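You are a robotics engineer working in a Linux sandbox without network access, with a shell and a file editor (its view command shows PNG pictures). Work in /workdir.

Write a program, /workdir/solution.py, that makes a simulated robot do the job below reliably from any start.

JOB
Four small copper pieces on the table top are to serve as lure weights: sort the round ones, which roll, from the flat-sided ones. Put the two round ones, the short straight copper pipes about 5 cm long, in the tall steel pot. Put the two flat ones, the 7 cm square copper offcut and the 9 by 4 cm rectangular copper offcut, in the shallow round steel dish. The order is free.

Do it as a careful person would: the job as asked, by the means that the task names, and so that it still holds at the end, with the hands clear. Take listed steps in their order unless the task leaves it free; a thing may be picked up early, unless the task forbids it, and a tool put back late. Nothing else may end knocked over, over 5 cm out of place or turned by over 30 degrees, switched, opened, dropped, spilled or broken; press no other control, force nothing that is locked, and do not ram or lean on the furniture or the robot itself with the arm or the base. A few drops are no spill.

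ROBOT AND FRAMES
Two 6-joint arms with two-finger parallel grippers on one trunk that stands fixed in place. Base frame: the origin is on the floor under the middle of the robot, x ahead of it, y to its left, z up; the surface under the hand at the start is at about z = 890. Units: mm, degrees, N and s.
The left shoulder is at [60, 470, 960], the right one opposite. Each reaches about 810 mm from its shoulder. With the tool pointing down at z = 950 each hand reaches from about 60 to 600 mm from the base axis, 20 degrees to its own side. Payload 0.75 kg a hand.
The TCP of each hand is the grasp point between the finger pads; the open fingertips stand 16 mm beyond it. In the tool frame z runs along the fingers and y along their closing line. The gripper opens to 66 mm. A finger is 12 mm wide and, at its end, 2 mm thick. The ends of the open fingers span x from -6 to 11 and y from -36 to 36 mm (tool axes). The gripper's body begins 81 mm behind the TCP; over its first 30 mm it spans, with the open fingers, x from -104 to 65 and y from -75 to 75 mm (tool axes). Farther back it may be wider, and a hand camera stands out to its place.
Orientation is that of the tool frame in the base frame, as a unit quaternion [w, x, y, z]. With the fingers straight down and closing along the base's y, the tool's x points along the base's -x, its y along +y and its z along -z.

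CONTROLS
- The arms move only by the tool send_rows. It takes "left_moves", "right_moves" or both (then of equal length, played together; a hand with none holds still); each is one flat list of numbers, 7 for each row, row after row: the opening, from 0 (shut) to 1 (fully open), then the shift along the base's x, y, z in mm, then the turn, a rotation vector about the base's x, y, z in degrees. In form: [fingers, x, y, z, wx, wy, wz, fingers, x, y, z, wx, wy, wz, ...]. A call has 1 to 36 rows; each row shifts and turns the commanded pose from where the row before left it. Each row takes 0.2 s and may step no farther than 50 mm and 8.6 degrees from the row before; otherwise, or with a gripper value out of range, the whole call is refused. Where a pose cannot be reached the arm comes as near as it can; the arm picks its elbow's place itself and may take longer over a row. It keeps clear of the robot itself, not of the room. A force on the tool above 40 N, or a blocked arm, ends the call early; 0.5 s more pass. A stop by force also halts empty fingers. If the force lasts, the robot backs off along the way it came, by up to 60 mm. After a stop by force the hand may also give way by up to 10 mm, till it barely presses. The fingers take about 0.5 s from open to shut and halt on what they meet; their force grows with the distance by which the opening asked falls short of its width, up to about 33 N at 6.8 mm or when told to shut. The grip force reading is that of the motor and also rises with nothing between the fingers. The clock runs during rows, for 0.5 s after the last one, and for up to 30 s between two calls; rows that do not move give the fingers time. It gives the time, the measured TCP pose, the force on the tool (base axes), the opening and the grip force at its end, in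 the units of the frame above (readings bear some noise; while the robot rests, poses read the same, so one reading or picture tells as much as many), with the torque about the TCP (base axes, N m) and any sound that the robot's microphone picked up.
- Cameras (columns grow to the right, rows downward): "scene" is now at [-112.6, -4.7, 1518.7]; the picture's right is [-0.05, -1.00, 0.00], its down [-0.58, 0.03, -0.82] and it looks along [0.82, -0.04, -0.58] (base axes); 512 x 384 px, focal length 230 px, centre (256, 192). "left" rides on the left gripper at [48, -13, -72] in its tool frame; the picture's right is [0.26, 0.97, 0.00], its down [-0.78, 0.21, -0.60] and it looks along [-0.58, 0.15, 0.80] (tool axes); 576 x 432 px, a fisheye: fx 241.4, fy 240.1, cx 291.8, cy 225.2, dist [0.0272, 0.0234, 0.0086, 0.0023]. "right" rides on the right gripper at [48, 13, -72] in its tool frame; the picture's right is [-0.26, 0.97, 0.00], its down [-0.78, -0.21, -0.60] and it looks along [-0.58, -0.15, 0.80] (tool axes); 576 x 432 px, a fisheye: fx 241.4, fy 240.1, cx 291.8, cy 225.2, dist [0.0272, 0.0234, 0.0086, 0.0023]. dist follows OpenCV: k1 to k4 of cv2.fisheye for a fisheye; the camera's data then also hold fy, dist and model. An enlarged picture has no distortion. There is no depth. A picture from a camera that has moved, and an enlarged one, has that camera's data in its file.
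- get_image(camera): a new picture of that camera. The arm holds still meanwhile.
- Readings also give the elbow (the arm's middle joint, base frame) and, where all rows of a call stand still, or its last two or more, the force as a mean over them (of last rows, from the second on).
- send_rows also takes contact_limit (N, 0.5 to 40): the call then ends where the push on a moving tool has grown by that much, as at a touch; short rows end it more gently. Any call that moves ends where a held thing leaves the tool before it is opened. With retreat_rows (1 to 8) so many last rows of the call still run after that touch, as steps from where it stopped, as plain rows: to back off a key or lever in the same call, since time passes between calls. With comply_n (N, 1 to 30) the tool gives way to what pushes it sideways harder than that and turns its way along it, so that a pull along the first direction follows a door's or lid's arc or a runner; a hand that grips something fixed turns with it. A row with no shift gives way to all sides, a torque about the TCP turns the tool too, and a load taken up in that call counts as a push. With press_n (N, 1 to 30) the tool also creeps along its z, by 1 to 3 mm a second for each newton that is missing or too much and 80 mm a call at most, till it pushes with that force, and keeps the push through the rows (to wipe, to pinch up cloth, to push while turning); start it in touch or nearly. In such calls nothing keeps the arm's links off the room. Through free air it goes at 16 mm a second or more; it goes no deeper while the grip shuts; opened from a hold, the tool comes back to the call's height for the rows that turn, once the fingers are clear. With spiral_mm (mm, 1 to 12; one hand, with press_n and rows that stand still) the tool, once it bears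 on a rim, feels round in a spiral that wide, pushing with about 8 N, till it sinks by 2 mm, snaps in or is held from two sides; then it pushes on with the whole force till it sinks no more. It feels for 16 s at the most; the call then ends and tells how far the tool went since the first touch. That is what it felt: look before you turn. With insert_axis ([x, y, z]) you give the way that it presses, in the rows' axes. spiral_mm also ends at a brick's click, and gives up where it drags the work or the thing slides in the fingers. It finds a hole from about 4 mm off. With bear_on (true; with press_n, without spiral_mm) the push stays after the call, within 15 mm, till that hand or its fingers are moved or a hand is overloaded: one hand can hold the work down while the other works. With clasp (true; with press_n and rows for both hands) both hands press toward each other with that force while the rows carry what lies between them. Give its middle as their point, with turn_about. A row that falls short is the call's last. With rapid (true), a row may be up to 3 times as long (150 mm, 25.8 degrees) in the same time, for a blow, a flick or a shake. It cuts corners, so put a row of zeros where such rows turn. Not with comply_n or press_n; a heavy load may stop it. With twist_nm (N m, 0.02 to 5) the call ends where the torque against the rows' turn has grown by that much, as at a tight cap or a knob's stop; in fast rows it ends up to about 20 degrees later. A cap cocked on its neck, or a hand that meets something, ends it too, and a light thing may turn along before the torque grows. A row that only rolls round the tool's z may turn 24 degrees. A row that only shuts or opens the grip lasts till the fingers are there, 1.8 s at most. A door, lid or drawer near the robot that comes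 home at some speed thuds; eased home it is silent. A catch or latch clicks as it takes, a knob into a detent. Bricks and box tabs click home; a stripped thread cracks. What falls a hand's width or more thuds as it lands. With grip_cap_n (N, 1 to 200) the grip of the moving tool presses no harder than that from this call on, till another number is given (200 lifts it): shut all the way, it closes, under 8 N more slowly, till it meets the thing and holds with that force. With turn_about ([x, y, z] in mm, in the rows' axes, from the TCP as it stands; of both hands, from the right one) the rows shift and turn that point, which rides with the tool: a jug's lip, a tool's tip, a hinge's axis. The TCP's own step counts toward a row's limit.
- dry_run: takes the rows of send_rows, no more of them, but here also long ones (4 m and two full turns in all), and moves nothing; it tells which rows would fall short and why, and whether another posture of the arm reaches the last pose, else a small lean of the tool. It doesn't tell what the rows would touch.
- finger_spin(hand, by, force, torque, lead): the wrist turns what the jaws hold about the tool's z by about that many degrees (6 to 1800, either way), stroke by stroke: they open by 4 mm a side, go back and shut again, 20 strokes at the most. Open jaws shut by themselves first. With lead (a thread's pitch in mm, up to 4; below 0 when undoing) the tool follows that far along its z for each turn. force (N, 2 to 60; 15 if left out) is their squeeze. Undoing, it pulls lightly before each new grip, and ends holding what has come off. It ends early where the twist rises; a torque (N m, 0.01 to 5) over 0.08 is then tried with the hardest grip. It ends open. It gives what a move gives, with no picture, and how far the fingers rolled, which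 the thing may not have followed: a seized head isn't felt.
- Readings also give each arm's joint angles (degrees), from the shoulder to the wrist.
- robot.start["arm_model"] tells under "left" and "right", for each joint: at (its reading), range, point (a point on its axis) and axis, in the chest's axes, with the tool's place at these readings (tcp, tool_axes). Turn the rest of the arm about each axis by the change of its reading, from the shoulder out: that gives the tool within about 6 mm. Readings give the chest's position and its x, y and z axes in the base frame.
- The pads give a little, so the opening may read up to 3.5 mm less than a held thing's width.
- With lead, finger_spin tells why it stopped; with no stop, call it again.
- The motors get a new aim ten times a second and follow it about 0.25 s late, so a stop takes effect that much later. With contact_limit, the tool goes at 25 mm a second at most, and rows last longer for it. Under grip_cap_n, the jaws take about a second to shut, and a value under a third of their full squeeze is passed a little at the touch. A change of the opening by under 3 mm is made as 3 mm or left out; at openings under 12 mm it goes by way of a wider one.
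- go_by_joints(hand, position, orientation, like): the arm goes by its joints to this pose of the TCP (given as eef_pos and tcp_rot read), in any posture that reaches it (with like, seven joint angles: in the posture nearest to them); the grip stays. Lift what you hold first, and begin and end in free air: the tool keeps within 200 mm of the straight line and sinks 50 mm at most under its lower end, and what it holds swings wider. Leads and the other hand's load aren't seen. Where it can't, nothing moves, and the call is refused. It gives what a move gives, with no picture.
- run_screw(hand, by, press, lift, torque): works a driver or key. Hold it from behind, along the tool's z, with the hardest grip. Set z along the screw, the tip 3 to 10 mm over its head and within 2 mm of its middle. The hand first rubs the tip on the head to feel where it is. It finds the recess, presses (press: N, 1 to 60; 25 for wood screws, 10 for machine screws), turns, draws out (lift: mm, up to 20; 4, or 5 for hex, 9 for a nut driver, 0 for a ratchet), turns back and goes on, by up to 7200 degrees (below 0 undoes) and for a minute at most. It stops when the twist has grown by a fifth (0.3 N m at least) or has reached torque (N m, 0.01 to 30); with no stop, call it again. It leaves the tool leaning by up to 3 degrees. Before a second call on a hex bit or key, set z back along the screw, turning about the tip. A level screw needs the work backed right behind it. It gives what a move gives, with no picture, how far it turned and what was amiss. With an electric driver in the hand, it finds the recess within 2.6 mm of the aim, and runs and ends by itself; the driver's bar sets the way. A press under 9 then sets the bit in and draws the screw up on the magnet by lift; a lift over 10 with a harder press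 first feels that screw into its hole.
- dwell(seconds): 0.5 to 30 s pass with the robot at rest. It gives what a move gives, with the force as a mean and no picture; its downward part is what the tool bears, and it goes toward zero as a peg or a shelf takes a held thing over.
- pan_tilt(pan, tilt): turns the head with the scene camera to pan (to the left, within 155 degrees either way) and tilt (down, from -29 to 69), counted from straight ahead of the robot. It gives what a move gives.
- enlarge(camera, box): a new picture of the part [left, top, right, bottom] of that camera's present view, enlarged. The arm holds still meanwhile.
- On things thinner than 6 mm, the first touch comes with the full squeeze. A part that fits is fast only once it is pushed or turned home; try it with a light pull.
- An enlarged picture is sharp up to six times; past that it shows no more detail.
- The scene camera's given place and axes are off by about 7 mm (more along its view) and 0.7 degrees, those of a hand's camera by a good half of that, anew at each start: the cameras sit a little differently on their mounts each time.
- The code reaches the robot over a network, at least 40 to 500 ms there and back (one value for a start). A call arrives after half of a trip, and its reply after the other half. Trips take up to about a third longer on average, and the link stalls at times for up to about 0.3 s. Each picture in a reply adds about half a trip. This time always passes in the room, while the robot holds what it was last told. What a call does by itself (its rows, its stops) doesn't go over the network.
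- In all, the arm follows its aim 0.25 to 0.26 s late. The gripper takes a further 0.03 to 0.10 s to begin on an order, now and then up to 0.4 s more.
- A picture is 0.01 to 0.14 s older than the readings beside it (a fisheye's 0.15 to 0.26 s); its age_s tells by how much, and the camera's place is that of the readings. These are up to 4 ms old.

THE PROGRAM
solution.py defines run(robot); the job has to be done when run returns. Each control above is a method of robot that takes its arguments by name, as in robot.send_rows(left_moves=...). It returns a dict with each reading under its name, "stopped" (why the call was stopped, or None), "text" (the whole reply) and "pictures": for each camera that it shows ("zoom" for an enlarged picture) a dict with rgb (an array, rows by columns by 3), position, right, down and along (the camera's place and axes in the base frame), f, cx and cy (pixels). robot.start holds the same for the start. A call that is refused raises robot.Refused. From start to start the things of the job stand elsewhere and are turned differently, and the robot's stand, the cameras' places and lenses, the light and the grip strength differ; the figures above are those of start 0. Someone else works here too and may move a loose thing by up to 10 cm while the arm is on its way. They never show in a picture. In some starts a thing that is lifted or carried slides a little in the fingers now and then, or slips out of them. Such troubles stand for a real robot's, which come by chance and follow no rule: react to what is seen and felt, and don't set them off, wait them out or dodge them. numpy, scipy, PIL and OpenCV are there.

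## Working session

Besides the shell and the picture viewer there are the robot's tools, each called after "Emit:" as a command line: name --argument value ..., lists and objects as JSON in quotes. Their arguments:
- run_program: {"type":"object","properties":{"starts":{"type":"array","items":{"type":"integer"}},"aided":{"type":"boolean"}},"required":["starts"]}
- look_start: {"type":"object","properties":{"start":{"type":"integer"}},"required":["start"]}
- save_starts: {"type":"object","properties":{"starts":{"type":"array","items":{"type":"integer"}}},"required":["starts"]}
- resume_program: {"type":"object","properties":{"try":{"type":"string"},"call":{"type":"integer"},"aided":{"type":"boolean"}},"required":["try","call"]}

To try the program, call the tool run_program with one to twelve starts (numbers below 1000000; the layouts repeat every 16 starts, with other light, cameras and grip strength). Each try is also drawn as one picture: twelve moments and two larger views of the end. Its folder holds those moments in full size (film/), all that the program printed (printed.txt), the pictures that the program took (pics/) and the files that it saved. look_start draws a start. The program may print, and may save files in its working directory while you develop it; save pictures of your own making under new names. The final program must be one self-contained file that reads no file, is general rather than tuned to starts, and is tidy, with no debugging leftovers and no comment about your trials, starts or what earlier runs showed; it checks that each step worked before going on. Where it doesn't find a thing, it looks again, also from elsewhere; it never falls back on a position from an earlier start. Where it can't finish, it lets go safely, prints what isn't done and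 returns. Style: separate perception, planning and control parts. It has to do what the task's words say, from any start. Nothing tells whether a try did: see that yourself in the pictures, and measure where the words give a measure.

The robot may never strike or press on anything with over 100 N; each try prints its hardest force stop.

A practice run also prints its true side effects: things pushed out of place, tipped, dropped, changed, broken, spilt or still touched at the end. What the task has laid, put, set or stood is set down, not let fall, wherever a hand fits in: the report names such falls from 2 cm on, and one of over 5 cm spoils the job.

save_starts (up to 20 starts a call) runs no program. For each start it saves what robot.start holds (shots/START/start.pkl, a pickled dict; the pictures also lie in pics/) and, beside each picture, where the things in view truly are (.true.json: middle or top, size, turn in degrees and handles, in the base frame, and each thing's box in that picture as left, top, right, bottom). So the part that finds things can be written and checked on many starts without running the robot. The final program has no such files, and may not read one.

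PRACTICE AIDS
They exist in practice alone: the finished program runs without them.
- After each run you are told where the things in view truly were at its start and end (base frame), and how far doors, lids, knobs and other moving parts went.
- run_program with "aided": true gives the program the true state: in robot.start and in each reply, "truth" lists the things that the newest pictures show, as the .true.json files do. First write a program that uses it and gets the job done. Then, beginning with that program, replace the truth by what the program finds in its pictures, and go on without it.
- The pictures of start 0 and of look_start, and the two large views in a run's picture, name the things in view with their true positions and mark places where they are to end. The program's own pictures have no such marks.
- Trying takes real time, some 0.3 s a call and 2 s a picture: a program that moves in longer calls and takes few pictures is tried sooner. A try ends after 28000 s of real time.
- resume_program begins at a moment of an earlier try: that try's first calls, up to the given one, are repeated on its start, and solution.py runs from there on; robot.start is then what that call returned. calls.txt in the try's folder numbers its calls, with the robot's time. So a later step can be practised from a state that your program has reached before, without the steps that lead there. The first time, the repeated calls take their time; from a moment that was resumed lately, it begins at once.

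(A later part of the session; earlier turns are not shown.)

```bash
cd /workdir && wc -l src/* && cat src/doc.txt && cat src/h_hand.py
```

```text
  217 src/a_geometry.py
  181 src/b_outlines.py
  171 src/c_things.py
  126 src/d_handeye.py
   78 src/da_lookout.py
    7 src/doc.txt
  120 src/e_kinematics.py
  245 src/f_planning.py
  174 src/fa_sheets.py
  155 src/g_arm.py
  257 src/h_hand.py
   70 src/i_job.py
 1801 total
"""Sorts four copper pieces: the two pipes into the tall pot, the two flat offcuts into the shallow dish.

The head camera finds the firebrick, the vessels and the pieces by their outlines. Each hand camera finds
its own place against the brick's grain, which corrects the soft arm's readings. Pipes are picked from
above. Sheets are slid over the brick's edge, taken by their faces and laid flat in the dish. The scene is
surveyed anew before every step, and every step is checked.
"""
# ----------------------------------------------------------------------------
# Control: an arm that is guided by its camera
# ----------------------------------------------------------------------------
CALIBRATION_VIEWS = ((110, 15, 0), (70, 30, 35), (70, 10, -35), (90, 15, 0), (60, 25, -15), (60, 15, 20))
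PRESS_DEPTH = 14.0  # how far below a sheet the soft arm is told to go, to press on it with about 10 N


def needed(move, name):
    if move is None:
        raise Trouble(f"the {name} is out of reach")
    return move


class Hand(Arm):
    """Knows where it truly is and what it holds."""

    def __init__(self, link, side, lookout):
        super().__init__(link, side)
        self.lookout = lookout
        start = link.robot.start
        w, *xyz = start[f"{side}_tcp_rot"]
        tool = Pose(np.array(start[f"{side}_eef_pos"]), Rotation.from_quat([*xyz, w]).as_matrix())
        self.first_view = View(start["pictures"][side])
        self.mount = tool.inverse() @ self.first_view.pose
        self.home = Pose(np.array([300, np.copysign(400, self.kin.shoulder[1]), 1130]), tool_axes(-Z, Y))
        self.empty_force = None  # of the grip when it is shut on nothing; known once the hand is calibrated
        self.load = None
        self.missed = []
        self.way_out = []  # poses that lead away from what the hand is working on

    @property
    def scene(self):
        return self.lookout.scene

    @property
    def planner(self):
        return Planner(self.kin, self.scene)

    def holds(self, kind):
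        if kind is PIPE:
            return abs(self.width - 2 * PIPE_RADIUS) < 5
        return self.width < 5 and self.reading("grasp_force") > self.empty_force + 2.3

    def check_load(self):
        log("  load", self.width, self.reading("grasp_force"), self.empty_force)
        if not self.holds(self.load.kind):
            name, self.load = self.load.kind.name, None
            raise Trouble(f"the {name} is not in the hand")

    def travel(self, goal):
        for q in self.planner.route(self.q, goal, self.gap, self.load):
            self.swing(q, 120 if self.load else 180)
        log("  at", self.side, self.pose.at(TIP), "q", self.q.round(), "F", self.reading("contact_force"))

    def back_out(self):
        poses, self.way_out = self.way_out, []
        if poses:
            self.follow([self.pose, *poses], speed=70)

    def park(self):
        if np.linalg.norm(self.pose.p - self.home.p) > 30:
            if self.scene:
                self.travel(self.home)
            else:
                self.swing(self.kin.solve(self.home), 180)
        if not self.load:
            self.grip(FULL_GAP)

    def view(self):
        view = self.link.picture(self.side).placed(self.pose @ self.mount)
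        for body in (finger_points(self.width, 1), finger_points(self.width, -1), self.load and self.load.hull):
            if body is not None:
                view.hide(self.pose.at(body))
        view.blind = cv2.dilate(view.blind, np.ones((9, 9), np.uint8))
        return view

    def locate(self, view, q):
        """Corrects the kinematics by a picture of the brick that was taken at some joint angles."""
        before = self.kin.true_pose(q)
        found = locate_camera(view.placed(before @ self.mount), self.lookout.reference, self.scene.brick,
                              self.scene.covered, rough=self.kin.last_seen is None)
        if found is None:
            log("  no fix")
            return False
        camera, information = found
        tool = camera @ self.mount.inverse()
        lever = np.eye(6)
        lever[:3, 3:] = np.radians(np.cross(np.eye(3), tool.p - camera.p)).T
        log("  fix", tool.at(TIP) - before.at(TIP), before.twist_to(tool)[3:])
        return self.kin.learn(q, tool, lever @ np.linalg.inv(information) @ lever.T)

    def look(self):
        """A picture from the hand, placed by what it shows of the brick."""
        view = self.view()
        self.locate(view, self.q)
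        return view.placed(self.pose @ self.mount)

    def calibrate(self):
        """Learns where the fingers and the camera truly are, and how the empty grip feels."""
        if self.empty_force is not None:
            return
        views, waiting, mount, located = [self.first_view], [], None, 0
        for height, lean, azimuth in CALIBRATION_VIEWS:
            pose = self.planner.viewpoint(self.scene.brick.p, height, lean, azimuth)
            if pose is None or located >= 3:
                continue
            self.travel(pose)
            views.append(self.view())
            waiting.append((views[-1], self.q))
            mount = mount or locate_mount(views, self.mount, self.width)
            if mount:
                self.mount = mount
                located += sum(self.locate(*entry) for entry in waiting)
                waiting = []
        if located < 2:
            raise Trouble(f"the {self.side} hand cannot tell where it is")
        self.grip(0.0)
        self.empty_force = self.reading("grasp_force")
        self.grip(FULL_GAP)

    def sight(self, piece):
        """Where a piece lies now, by the hand camera, or None if it is not near its place."""
        edges = Edges(self.look())
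        tone = brick_tone(edges, self.scene.brick)
        half = np.abs(piece.kind.hull).max() + 30
        found = find_pieces(edges, piece.kind, tone, piece.pose.p - Z * piece.kind.rise, (half, half))
        if found:
            log("  sight %.2f" % found[0][0], found[0][1].pose.p - piece.pose.p, piece.pose.twist_to(found[0][1].pose)[5].round())
        else:
            log("  not sighted %.2f" % edges.support(piece.kind.shape, piece.pose))
        return found[0][1].pose if found else None

    def miss(self, name, point):
        """Asks for a new survey, unless the last one has borne out a place where the hand camera saw nothing."""
        if all(np.linalg.norm(point - other) > 4 for other in self.missed):
            self.missed.append(point)
            raise Trouble(f"the {name} is not where it was")

    def approach(self, piece, plan):
        """Goes to the start of a move on a piece, looks at the piece again and plans by what it sees."""
        self.calibrate()
        self.travel(needed(plan(self.planner, piece), piece.kind.name).poses[0])
        seen = self.sight(piece)
        if seen and np.linalg.norm(seen.p - piece.pose.p) < 6:
            piece.pose = seen
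        else:
            self.miss(piece.kind.name, piece.pose.p)
        move = needed(plan(self.planner, piece), piece.kind.name)
        if np.linalg.norm(self.pose.twist_to(move.poses[0])) > 12:
            self.travel(move.poses[0])
        self.grip(move.gaps[0])
        self.way_out = [move.poses[0]]
        return move

    def approach_vessel(self, vessel, plan):
        """Brings the load to the start of a move into a vessel, planned by where the hand camera sees its rim."""
        rims = self.scene.vessels
        for _ in range(3):
            move = needed(plan(self.planner, self.load), vessel.name)
            self.travel(move.poses[0])
            self.check_load()
            rim = find_vessel(self.view(), vessel, rims[vessel], (200, 200))
            log("  rim", vessel.name, None if rim is None else rim - rims[vessel])
            if rim is None:
                self.miss(vessel.name, rims[vessel])
                return move
            shift, rims[vessel] = rim - rims[vessel], rim
            if np.linalg.norm(shift) < 7:
                return replace(move, poses=[pose.shifted(shift) for pose in move.poses])
        raise Trouble(f"the {vessel.name} is not where it was")

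    def reach(self, goal, speed=50, look=False):
        self.line(goal, speed)
        if look:
            self.look()
        miss = self.settle(goal)
        log("  reach miss %.1f" % miss, self.pose.at(TIP) - goal.at(TIP), "F", self.reading("contact_force"))
        if miss > 5:
            raise Trouble("the hand does not get to its place")


# ----------------------------------------------------------------------------
# Control: the steps of the job
# ----------------------------------------------------------------------------
def pick_pipe(hand, pipe):
    grasp = hand.approach(pipe, plan_pipe_grasp)
    hand.reach(grasp.poses[1])
    hand.grip(0.0)
    hand.load = held(pipe, grasp.poses[1])
    hand.check_load()
    hand.scene.pipes.remove(pipe)
    hand.back_out()
    hand.check_load()


def put_in_pot(hand):
    entry = hand.approach_vessel(POT, plan_pot_entry)
    hand.way_out = [entry.poses[0]]
    hand.line(entry.poses[1], 60)
    hand.settle(entry.poses[1], 4, 2)
    log("  in pot", hand.pose.at(TIP), hand.pose.at(TIP) - entry.poses[1].at(TIP), "F", hand.reading("contact_force"))
    hand.check_load()
    hand.grip(entry.gaps[1])
    hand.load = None
    hand.back_out()
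    hand.view()


def shift_sheet(hand, sheet, track):
    """Presses on a sheet and slides it along a track."""
    _, *poses = hand.approach(sheet, lambda planner, piece: plan_pressing(planner, piece, track)).poses
    hand.reach(poses[0].shifted(Z * 6))
    pressed = [pose.shifted(-Z * PRESS_DEPTH) for pose in poses]
    try:
        hand.follow([hand.pose, *pressed], speed=30, free=False)
        short = level(poses[-1].at(TIP) - hand.pose.at(TIP))
        log("  pressed", -short, "F", hand.reading("contact_force"))
        if len(track) == 1 and np.linalg.norm(short) > 2.5:
            hand.follow([pressed[-1], pressed[-1].shifted(0.9 * short)], speed=15, free=False)
            log("  pressed", hand.pose.at(TIP) - poses[-1].at(TIP), "F", hand.reading("contact_force"))
    finally:
        hand.way_out = [hand.pose.shifted(Z * 8), hand.pose.shifted(Z * 45)]
    hand.back_out()


def scoop_sheet(hand, sheet, least_bite):
    scoop = hand.approach(sheet, lambda planner, piece: plan_scoop(planner, piece, least_bite))
    above, before, under, raised, shut = scoop.poses
    hand.reach(before, look=True)
    hand.way_out = [before, above]
    hand.reach(under, 30, look=True)
    hand.follow([under, raised, shut], scoop.gaps[2:], 25)
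    hand.settle(shut, 4, 1)
    hand.way_out = [shut.shifted(Z * 40)]
    hand.load = scooped(sheet, scoop)
    hand.check_load()
    hand.scene.sheets.remove(sheet)
    hand.back_out()
    hand.check_load()


def lay_sheet(hand, laying):
    hand.way_out = [laying.poses[0]]
    hand.line(laying.poses[1], 50)
    log("  stand", hand.pose.at(TIP) - laying.poses[1].at(TIP), "F", hand.reading("contact_force"))
    hand.check_load()
    hand.load = None
    hand.follow(laying.poses[1:-1], laying.gaps[1:-1], 35)
    log("  laid", hand.pose.at(TIP) - laying.poses[-2].at(TIP), "F", hand.reading("contact_force"))
    hand.way_out = [laying.poses[-1]]
    hand.back_out()


def put_in_dish(hand):
    lay_sheet(hand, hand.approach_vessel(DISH, plan_dish_entry))
```

```bash
cd /workdir && cat src/i_job.py && cat src/g_arm.py
```

```text
# ----------------------------------------------------------------------------
# The job
# ----------------------------------------------------------------------------
class Job:
    def __init__(self, robot):
        link = Link(robot)
        self.lookout = Lookout(link)
        self.hands = {side: Hand(link, side, self.lookout) for side in ("left", "right")}
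        self.pipes_left = 2
        self.sheets_left = list(SHEETS)

    def step(self):
        for hand in self.hands.values():
            hand.back_out()
            hand.park()
        scene = self.lookout.survey(self.pipes_left, self.sheets_left)
        log("survey brick", scene.brick.p, "%.1f" % yaw_of(scene.brick.R[:, 0]), "pot", scene.vessels[POT], "dish", scene.vessels[DISH],
            [(pipe.pose.p, round(yaw_of(pipe.pose.R[:, 0]))) for pipe in scene.pipes])
        for hand in self.hands.values():
            if hand.load:
                return self.deliver(hand)
        planners = {side: hand.planner for side, hand in self.hands.items()}
        if scene.pipes:
            side, _, taker = plan_pipe(planners, scene.pipes[0])
            log("PIPE", side, taker)
            pick_pipe(self.hands[side], scene.pipes[0])
            return self.deliver(self.hands[side])
        if not scene.sheets:
            raise Trouble("no piece is to be seen")
        side = min(planners, key=lambda side: np.linalg.norm(planners[side].kin.shoulder - scene.vessels[DISH]))
        for sheet in scene.sheets:
            if plan_scoop(planners[side], sheet, 16):
                log("SCOOP", sheet.kind.name, scene.brick.local(sheet.pose.p))
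                scoop_sheet(self.hands[side], sheet, 14)
                return self.deliver(self.hands[side])
        shift = plan_shift(planners, planners[side], 19)
        if shift is None:
            raise Trouble("no sheet can be brought to the edge")
        side, sheet, track = shift
        log("SHIFT", len(track), side, sheet.kind.name, sheet.pose.p, "->", track[-1].p, "%.0f" % yaw_of(track[-1].R[:, 0]))
        shift_sheet(self.hands[side], sheet, track)

    def deliver(self, hand):
        kind = hand.load.kind
        if kind is PIPE:
            put_in_pot(hand)
            self.pipes_left -= 1
        else:
            put_in_dish(hand)
            self.sheets_left.remove(kind)

    def run(self):
        troubles = 0
        for _ in range(20):
            if troubles >= 4 or not (self.pipes_left or self.sheets_left):
                break
            try:
                self.step()
            except Trouble as trouble:
                print("Trouble:", trouble)
                troubles += 1
        for hand in self.hands.values():
            hand.back_out()
            hand.park()
        self.lookout.close_up(self.lookout.scene.vessels[DISH], 130)
        print("left:", self.pipes_left, [kind.name for kind in self.sheets_left], "troubles", troubles)


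def run(robot):
    Job(robot).run()
# ----------------------------------------------------------------------------
# Control: one arm
# ----------------------------------------------------------------------------
class Link:
    """The robot, with its newest readings."""

    def __init__(self, robot):
        self.robot = robot
        self.readings = dict(robot.start)

    def call(self, name, **arguments):
        try:
            reply = getattr(self.robot, name)(**arguments)
        except self.robot.Refused as refusal:
            raise Trouble(f"{name} was refused: {refusal}") from refusal
        self.readings.update(reply)
        return reply

    def picture(self, camera):
        return View(self.call("get_image", camera=camera)["pictures"][camera])

    def enlarged(self, camera, box):
        return View(self.call("enlarge", camera=camera, box=[float(v) for v in box])["pictures"]["zoom"])


def eased(length, speed):
    """Shares of a way, one for each row, that start and end softly."""
    count = int(np.ceil(length / (speed * 0.2)))
    if count < 2:
        return np.array([0.75, 1.0])
    halvings = max(2, int(np.ceil(np.log2(length / count / 2.5))))
    steps = np.r_[0.5, np.ones(count - 1), 0.5 ** np.arange(1, halvings + 1)]
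    return np.cumsum(steps) / steps.sum()


class Arm:
    """Moves the true tool along paths, leading each joint by what its friction holds back."""

    def __init__(self, link, side):
        self.link, self.side = link, side
        self.kin = Kinematics(link.robot.start, side)
        self.gap = FULL_GAP
        self.lead = np.zeros(6)

    def reading(self, name):
        return self.link.readings[f"{self.side}_{name}"]

    @property
    def q(self):
        return self.kin.joints(self.reading("joint angles"))

    @property
    def pose(self):
        return self.kin.true_pose(self.q)

    @property
    def width(self):
        return self.reading("gripper_width")

    def friction(self, q):
        """How far each joint trails its command while it moves slowly."""
        load = np.abs(self.kin.loads(q))
        return np.array([0.15, 0.55 + 0.75 * load[1], 0.25 + 0.25 * load[2], 0.25, 0.3, 0.25])

    def send(self, rows):
        """Plays rows; returns why the robot stopped, if it did."""
        for first in range(0, len(rows), 36):
            moves = [float(value) for row in rows[first:first + 36] for value in row]
            stopped = self.link.call("send_rows", **{f"{self.side}_moves": moves})["stopped"]
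            if stopped:
                self.lead = np.zeros(6)
                return stopped
        return None

    def attempt(self, path, gaps, free):
        start = reached = self.q
        command = self.kin.motor_pose(start + self.lead)
        lead = np.clip(self.lead, -self.friction(start), self.friction(start)) if free else self.lead
        way, rows = np.zeros(6), []
        for q, gap in zip(path, gaps):
            moves = np.abs(q - reached) > 0.08
            way = np.where(moves, np.sign(q - reached), way)
            reached = np.where(moves, q, reached)
            lead = np.where(moves, way * self.friction(q), lead)
            goal = self.kin.motor_pose(q + lead)
            twist = command.twist_to(goal)
            parts = int(max(np.linalg.norm(twist[:3]) / 48, np.linalg.norm(twist[3:]) / 8.3)) + 1
            rows += [[gap / FULL_GAP, *(twist / parts)]] * parts
            command = goal
        stopped = self.send(rows + [[gaps[-1] / FULL_GAP, 0, 0, 0, 0, 0, 0]])
        if not stopped:
            self.lead = path[-1] + lead - self.q
            if free:
                friction = self.friction(self.q)
                sliding = (np.abs(self.q - start) > 0.5) & (way * (self.q - start) > 0)
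                self.lead = np.where(sliding, way * friction, np.clip(self.lead, -friction, friction))
        return stopped

    def play(self, path, gaps=None, free=True):
        """Runs through joint angles, one set a row; `free` says that the tool touches nothing at the end.

        In a stretched arm, friction alone can trip the stop on force; only then does the move go on.
        """
        gaps = gaps or [self.gap] * len(path)
        for _ in range(4):
            stopped = self.attempt(path, gaps, free)
            if not stopped:
                self.gap = gaps[-1]
                return
            done = np.linalg.norm(np.array(path) - self.q, axis=1).argmin()
            path, gaps, self.gap = path[done:], gaps[done:], gaps[done]
            log("  STOP", stopped[:90], self.q.round(), self.reading("contact_force"))
            if "force" not in stopped or self.kin.elbow_bend(self.q) > EASY_ELBOW_BEND:
                break
        raise Trouble(stopped)

    def follow(self, poses, gaps=None, speed=100, free=True):
        """Moves the tool straight from each pose to the next, the fingers from each gap to the next."""
        stations = list(zip(poses, gaps or [self.gap] * len(poses)))
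        path, row_gaps = [], []
        for (start, gap), (goal, next_gap) in zip(stations, stations[1:]):
            twist = start.twist_to(goal)
            length = max(np.linalg.norm(twist[:3]), 2.5 * np.linalg.norm(twist[3:]), abs(next_gap - gap) / 2)
            steps = max(1, abs(next_gap - gap) // 6)  # the fingers cannot make smaller steps
            for share in eased(length, speed):
                path.append(self.kin.solve(start.twisted(share * twist)))
                row_gaps.append(gap + (next_gap - gap) * round(share * steps) / steps)
        self.play(path, row_gaps, free)

    def line(self, goal, speed=100):
        self.follow([self.pose, goal], speed=speed)

    def swing(self, end, speed):
        """Moves all joints evenly to some angles."""
        start, twist = self.q, self.pose.twist_to(self.kin.true_pose(end))
        length = max(np.linalg.norm(twist[:3]), 4.5 * np.linalg.norm(twist[3:]), 4 * np.abs(end - start).max())
        self.play([start + share * (end - start) for share in eased(length, speed)])

    def settle(self, goal, within=1.5, tries=4):
        """Works the fingertips onto their goal; returns how far off they stay."""
        for _ in range(tries):
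            if np.linalg.norm(self.pose.at(TIP) - goal.at(TIP)) < within:
                break
            q, end = self.q, self.kin.solve(goal)
            self.play([q + share * (end - q) for share in (0.5, 0.85, 1)])
        return np.linalg.norm(self.pose.at(TIP) - goal.at(TIP))

    def grip(self, gap):
        if gap != self.gap:
            self.gap = gap
            stopped = self.send([[gap / FULL_GAP, 0, 0, 0, 0, 0, 0]] * 2)
            if stopped:
                raise Trouble(stopped)
```

```bash
cd /workdir && cat src/a_geometry.py src/b_outlines.py
```

```text
import copy
import itertools
from dataclasses import dataclass, field, replace

import cv2
import numpy as np
from scipy.optimize import least_squares
from scipy.spatial.distance import cdist
from scipy.spatial.transform import Rotation

# ----------------------------------------------------------------------------
# Sizes of the things and of the hand (mm, degrees)
# ----------------------------------------------------------------------------
TABLE_Z = 890.0
BRICK_SIZE = np.array([229.0, 114.0, 32.0])
BRICK_ROUNDING = 2.8
BRICK_Z = TABLE_Z + BRICK_SIZE[2]
PIPE_RADIUS, PIPE_LENGTH = 7.5, 45.5
SHEET_THICKNESS = 1.0
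SHEET_CORNERS = {"square offcut": np.array([[35, 35, 0], [-5, 25, 0], [-35, -35, 0], [35, -35, 0]], float),
                 "rectangular offcut": np.array([[40.5, 15, 0], [-45, 20, 0], [-45, -20, 0], [45, -15, 0]])}


@dataclass(frozen=True)
class Vessel:
    name: str
    rim_radius: float
    wall_radius: float
    floor_radius: float
    rim_z: float
    floor_z: float


POT = Vessel("pot", 69.0, 65.0, 63.0, TABLE_Z + 115, TABLE_Z + 4)
DISH = Vessel("dish", 75.0, 70.0, 63.0, TABLE_Z + 42, TABLE_Z + 14)

FULL_GAP = 66.0
TIP = np.array([4.0, 0.0, 16.0])  # middle between the fingertips, tool frame
TIP_HALF_WIDTH = 5.0
X, Y, Z = np.eye(3)


class Trouble(Exception):
    """A step could not be done or did not work."""


# ----------------------------------------------------------------------------
# Geometry
# ----------------------------------------------------------------------------
def unit(v):
    v = np.asarray(v, float)
    return v / np.linalg.norm(v, axis=-1, keepdims=True)


def level(v):
    return np.asarray(v, float) * [1, 1, 0]


def turn(vector):
    return Rotation.from_rotvec(np.asarray(vector, float), degrees=True).as_matrix()


def spin(angle):
    c, s = np.cos(np.radians(angle)), np.sin(np.radians(angle))
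    return np.array([[c, -s, 0], [s, c, 0], [0, 0, 1]])


def pitch(angle):
    c, s = np.cos(np.radians(angle)), np.sin(np.radians(angle))
    return np.array([[c, 0, s], [0, 1, 0], [-s, 0, c]])


def turn_of(matrix):
    return Rotation.from_matrix(matrix).as_rotvec(degrees=True)


def heading(yaw):
    a = np.radians(yaw)
    return np.stack([np.cos(a), np.sin(a), np.zeros_like(a)], -1)


def yaw_of(v):
    return np.degrees(np.arctan2(v[1], v[0]))


def wrap(angle, period=360.0):
    return (angle + period / 2) % period - period / 2


def tool_axes(pointing, closing):
    z = unit(pointing)
    y = unit(closing - z * (closing @ z))
    return np.column_stack([np.cross(y, z), y, z])


def leaning(direction, lean):
    """Downward direction that leans by some degrees toward a level direction."""
    a = np.radians(lean)
    return unit(level(direction)) * np.sin(a) - Z * np.cos(a)


def span(low, high, step):
    return np.linspace(low, high, int(round((high - low) / step)) + 1)


def lattice(*axes):
    return np.stack(np.meshgrid(*axes, indexing="ij"), -1).reshape(-1, len(axes))


def inset(corners, points):
    """How far points lie inside a level convex polygon that runs anticlockwise; below zero outside."""
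    inward = np.cross(Z, unit(np.roll(corners, -1, 0) - corners))
    return np.min(np.sum((np.asarray(points)[..., None, :] - corners) * inward, -1), -1)


def chord(corners, point, way):
    """How far a level convex polygon reaches from a point in it, in a given direction."""
    outward = np.cross(unit(np.roll(corners, -1, 0) - corners), Z)
    facing = outward @ way > 1e-6
    return np.min(np.sum((corners - point) * outward, -1)[facing] / (outward @ way)[facing])


@dataclass
class Pose:
    p: np.ndarray
    R: np.ndarray

    @staticmethod
    def placing(local, point, R):
        """The pose with axes R that has its point `local` at `point`."""
        return Pose(point - R @ local, R)

    def __matmul__(self, other):
        return Pose(self.at(other.p), self.R @ other.R)

    def at(self, local):
        return np.asarray(local) @ self.R.T + self.p

    def local(self, point):
        return (np.asarray(point) - self.p) @ self.R

    def inverse(self):
        return Pose(-self.p @ self.R, self.R.T)

    def shifted(self, shift):
        return Pose(self.p + shift, self.R)

    def twisted(self, twist, pivot=None):
        """Shifted by twist[:3] and turned by twist[3:] about the pivot."""
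        pivot = self.p if pivot is None else pivot
        R = turn(twist[3:])
        return Pose(pivot + R @ (self.p - pivot) + twist[:3], R @ self.R)

    def twist_to(self, other):
        return np.r_[other.p - self.p, turn_of(other.R @ self.R.T)]

    def toward(self, other, share):
        return self.twisted(share * self.twist_to(other))


class View:
    """A picture with the camera that took it."""

    def __init__(self, picture):
        axes = np.column_stack([picture["right"], picture["down"], picture["along"]])
        self.pose = Pose(np.array(picture["position"], float), Rotation.from_matrix(axes).as_matrix())
        self.focal = np.array([picture["f"], picture.get("fy", picture["f"])])
        self.centre = np.array([picture["cx"], picture["cy"]])
        self.fisheye = picture.get("dist")
        self.rgb = np.asarray(picture["rgb"], np.float32)
        self.size = np.array(self.rgb.shape[1::-1])
        self.blind = np.zeros(self.rgb.shape[:2], np.float32)

    def placed(self, pose):
        view = copy.copy(self)
        view.pose = pose
        return view

    def project(self, points):
        c = self.pose.local(points)
        if self.fisheye is None:
            return c[..., :2] / np.maximum(c[..., 2:], 1e-6) * self.focal + self.centre - 0.5
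        r = np.hypot(c[..., 0], c[..., 1]) + 1e-9
        angle = np.arctan2(r, c[..., 2])
        bent = angle * np.polyval([*self.fisheye[::-1], 1], angle ** 2)
        return c[..., :2] * (bent / r)[..., None] * self.focal + self.centre

    def normals(self, points, tangents, outward):
        """Pixels of points on an outline, and its normals there toward the side of `outward`."""
        uv = self.project(points)
        along = self.project(points + 0.1 * tangents) - uv
        normal = unit(along[..., ::-1] * [1, -1] + 1e-12)
        side = np.sum((self.project(points + 0.1 * outward) - uv) * normal, -1, keepdims=True)
        return uv, normal * np.where(side < 0, -1, 1)

    def hide(self, points):
        """Marks the part of the picture that a convex body with these points covers."""
        points = points[unit(self.pose.local(points))[:, 2] > 0.2]
        if len(points) > 2:
            cv2.fillConvexPoly(self.blind, cv2.convexHull(np.round(self.project(points)).astype(np.int32)), 1.0)

    def shows(self, uv, margin=3):
        return np.all((uv > margin) & (uv < self.size - 1 - margin), -1) & (sample(self.blind, uv) < 0.5)


def sample(image, uv):
    """Values of an image at pixel positions of any array shape."""
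    flat = np.asarray(uv, np.float32).reshape(-1, 2)
    padded = np.pad(flat, ((0, -len(flat) % 1024), (0, 0))).reshape(-1, 1024, 2)
    values = cv2.remap(image, padded, None, cv2.INTER_LINEAR, borderMode=cv2.BORDER_REPLICATE)
    return values.reshape(-1, *image.shape[2:])[:len(flat)].reshape(uv.shape[:-1] + image.shape[2:])


def blur(image, sigma):
    return cv2.GaussianBlur(image, (0, 0), sigma)


# ----------------------------------------------------------------------------
# Perception: finding things of known shape by their outlines
# ----------------------------------------------------------------------------
# A shape is a function of the eye's place in the thing's own frame. It gives the outline that is
# seen from there: an array of points, their tangents and their outward directions.
def straight_edge(middle, tangent, outward, length, step=2.0):
    points = middle + span(-length / 2 + step, length / 2 - step, step)[:, None] * tangent
    return np.array([points, np.broadcast_to(tangent, points.shape), np.broadcast_to(outward, points.shape)])


def round_edge(centre, first, second, radius, angles):
    c, s, _ = heading(angles).T[..., None]
    outward = c * first + s * second
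    return np.array([centre + radius * outward, c * second - s * first, outward])


def sides(size):
    """Outward direction, tangent, distance from the middle and length of a rectangle's sides."""
    return [(sign * out, tangent, depth / 2, length) for sign in (1, -1)
            for out, tangent, depth, length in ((X, Y, size[0], size[1]), (Y, X, size[1], size[0]))]


def sheet_shape(corners):
    edges = [straight_edge((a + b) / 2, unit(b - a), np.cross(unit(b - a), Z), np.linalg.norm(b - a))
             for a, b in zip(corners, np.roll(corners, -1, 0))]
    return lambda eye: np.hstack(edges)


def brick_shape(eye):
    edges = []
    for out, tangent, distance, length in sides(BRICK_SIZE):
        depth = BRICK_SIZE[2] - BRICK_ROUNDING if eye @ out > distance else BRICK_ROUNDING
        core = out * (distance - BRICK_ROUNDING) - Z * depth
        grazed = unit(np.cross(tangent, eye - core))
        edges.append(straight_edge(core + grazed * np.copysign(BRICK_ROUNDING, grazed @ out), tangent, out,
                                   length - 6, 3.0))
    return np.hstack(edges)


def pipe_shape(eye):
    facing = unit(eye * [0, 1, 1])
    across = np.cross(facing, X)
    near = X * np.copysign(PIPE_LENGTH / 2, eye[0])
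    return np.hstack([straight_edge(across * PIPE_RADIUS, X, across, PIPE_LENGTH),
                      straight_edge(-across * PIPE_RADIUS, X, -across, PIPE_LENGTH),
                      with_outward(round_edge(near, facing, across, PIPE_RADIUS, span(-80, 80, 16)), -near),
                      with_outward(round_edge(near, facing, across, PIPE_RADIUS, span(100, 260, 16)), near),
                      with_outward(round_edge(-near, facing, across, PIPE_RADIUS, span(-80, 80, 16)), -near)])


def with_outward(edge, outward):
    edge[2] = unit(outward)
    return edge


def vessel_shape(vessel):
    def shape(eye):
        across = unit(np.cross(Z, eye))
        height = vessel.rim_z - TABLE_Z
        walls = [straight_edge(out * vessel.wall_radius - Z * height / 2, Z, out, height - 24, 4.0)
                 for out in (across, -across)]
        return np.hstack([round_edge(np.zeros(3), X, Y, vessel.rim_radius, span(0, 357, 3)), *walls])
    return shape


def outline_of(shape, pose, view):
    points, tangents, outward = shape(pose.local(view.pose.p))
    return pose.at(points), tangents @ pose.R.T, outward @ pose.R.T


def tones(rgb):
    """Lightness, redness and yellowness, on a scale that a change of light only shifts."""
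    return np.log(rgb + 12) @ np.array([[0.3, 2.5, 0.5], [0.5, -2.5, 0.5], [0.2, 0, -1]], np.float32)


def edge_directions(image, faint):
    """Two channels, the cosine and sine of twice the direction across each edge; zero where there is none."""
    gx, gy = (cv2.Sobel(image, cv2.CV_32F, *order, scale=1 / 8) for order in ((1, 0), (0, 1)))
    xx, yy, xy = (gx * gx).sum(-1), (gy * gy).sum(-1), (gx * gy).sum(-1)
    return np.stack([xx - yy, 2 * xy], -1) / (xx + yy + faint ** 2)[..., None]


def doubled(normals):
    return np.stack([normals[..., 0] ** 2 - normals[..., 1] ** 2, 2 * normals[..., 0] * normals[..., 1]], -1)


def search_level(view, shape, centre, half, step, yaws, count, body=None, colour=None):
    """The likeliest poses of a shape that lies level at the height of `centre`, within `half` of it.

    With `body`, points on the thing, it counts too how much their tones have its `colour`.
    """
    rows, columns = (np.arange(-h, h, step) for h in half[::-1])
    grid = centre + np.stack(np.broadcast_arrays(columns, rows[:, None], 0), -1)
    uv = view.project(grid)
    pixels = np.linalg.norm(view.project(centre + Y * step) - view.project(centre))
    flat = sample(blur(tones(view.rgb), max(0.4 * pixels, 0.5)), uv)
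    layers = [*np.moveaxis(edge_directions(flat, 0.05), -1, 0)] + ([] if body is None else [colour(flat)])
    layers = [blur((layer * view.shows(uv)).astype(np.float32), 0.6) for layer in layers]
    eye = view.pose.p - centre

    def flattened(points):
        return (eye + (points - eye) * eye[2] / (eye[2] - points[:, 2:]))[:, :2] / step

    def mean_over(layer, cells, weights):
        reach = int(np.abs(cells).max()) + 2
        kernel = np.zeros((2 * reach + 1, 2 * reach + 1), np.float32)
        np.add.at(kernel, tuple(np.round(cells + reach).astype(int).T[::-1]), weights / len(cells))
        return cv2.filter2D(layer, -1, kernel, borderType=cv2.BORDER_CONSTANT)

    best, best_yaw = np.full(grid.shape[:2], -1.0), np.zeros(grid.shape[:2])
    for yaw in yaws:
        points, tangents, _ = shape(eye @ spin(yaw)) @ spin(yaw).T
        cells = flattened(points)
        across = doubled(unit((flattened(points + tangents) - cells)[:, ::-1] * [1, -1] + 1e-9))
        score = mean_over(layers[0], cells, across[:, 0]) + mean_over(layers[1], cells, across[:, 1])
        if body is not None:
            score += 0.5 * mean_over(layers[2], flattened(body @ spin(yaw).T), 1.0)
        best, best_yaw = np.maximum(best, score), np.where(score > best, yaw, best_yaw)
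    poses = []
    for _ in range(count):
        cell = np.unravel_index(best.argmax(), best.shape)
        poses.append(Pose(grid[cell], spin(best_yaw[cell])))
        best[np.linalg.norm(grid - grid[cell], axis=-1) < 8 * step] = -1
    return poses


def softened(errors, scale):
    """Errors whose squares add up to a cost that outliers hardly change."""
    return scale * np.sign(errors) * np.sqrt(np.log1p((errors / scale) ** 2))


def nudged(pose, change):
    return Pose(pose.p + [change[0], change[1], 0], spin(change[2]) @ pose.R)


class Edges:
    """The edges in one picture, to which outlines are fitted."""

    def __init__(self, view):
        self.view = view
        self.tones = blur(tones(view.rgb), 0.8)
        self.directions = edge_directions(self.tones, 0.025).astype(np.float32)

    def tones_at(self, points):
        return sample(self.tones, self.view.project(points))

    def nearest(self, uv, normal, reach, inner_tone=None):
        """The strongest edge within reach along each normal, and a weight for it."""
        offsets = span(-reach, reach, 0.25)[:, None, None]
        trials = uv + offsets * normal
        step = np.linalg.norm(sample(self.tones, trials + normal) - sample(self.tones, trials - normal), axis=-1)
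        weight = np.clip(np.sum(sample(self.directions, trials) * doubled(normal), -1), 0, 1)
        if inner_tone is not None:
            unlike = (sample(self.tones, trials - 3 * normal) - inner_tone) / [0.6, 0.4, 0.4]
            weight = weight * np.exp(-np.sum(unlike ** 2, -1))
        strength = np.sqrt(step) * weight * (1 - 0.3 * (offsets[..., 0] / reach) ** 2)
        best = strength.argmax(0), np.arange(len(uv))
        return trials[best], weight[best] * self.view.shows(uv)

    def fit(self, shape, pose, reaches, inner_tone=None):
        """Shifts and turns a level pose onto the edges."""
        for reach in reaches:
            outline = outline_of(shape, pose, self.view)
            uv, normal = self.view.normals(*outline)
            found, weight = self.nearest(uv, normal, reach, inner_tone)
            points = pose.local(outline[0])

            def misfit(change):
                errors = np.sum((self.view.project(nudged(pose, change).at(points)) - found) * normal, -1)
                return np.r_[softened(errors, reach / 4) * weight, change / 10]

            pose = nudged(pose, least_squares(misfit, np.zeros(3), max_nfev=8).x)
        return pose

    def support(self, shape, pose):
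        """How well edges run along the outline, from -1 to 1; up to half of it may be out of sight."""
        uv, normal = self.view.normals(*outline_of(shape, pose, self.view))
        shown = self.view.shows(uv)
        return np.sum(sample(self.directions, uv)[shown] * doubled(normal[shown])) / max(shown.sum(), len(uv) / 2)
```

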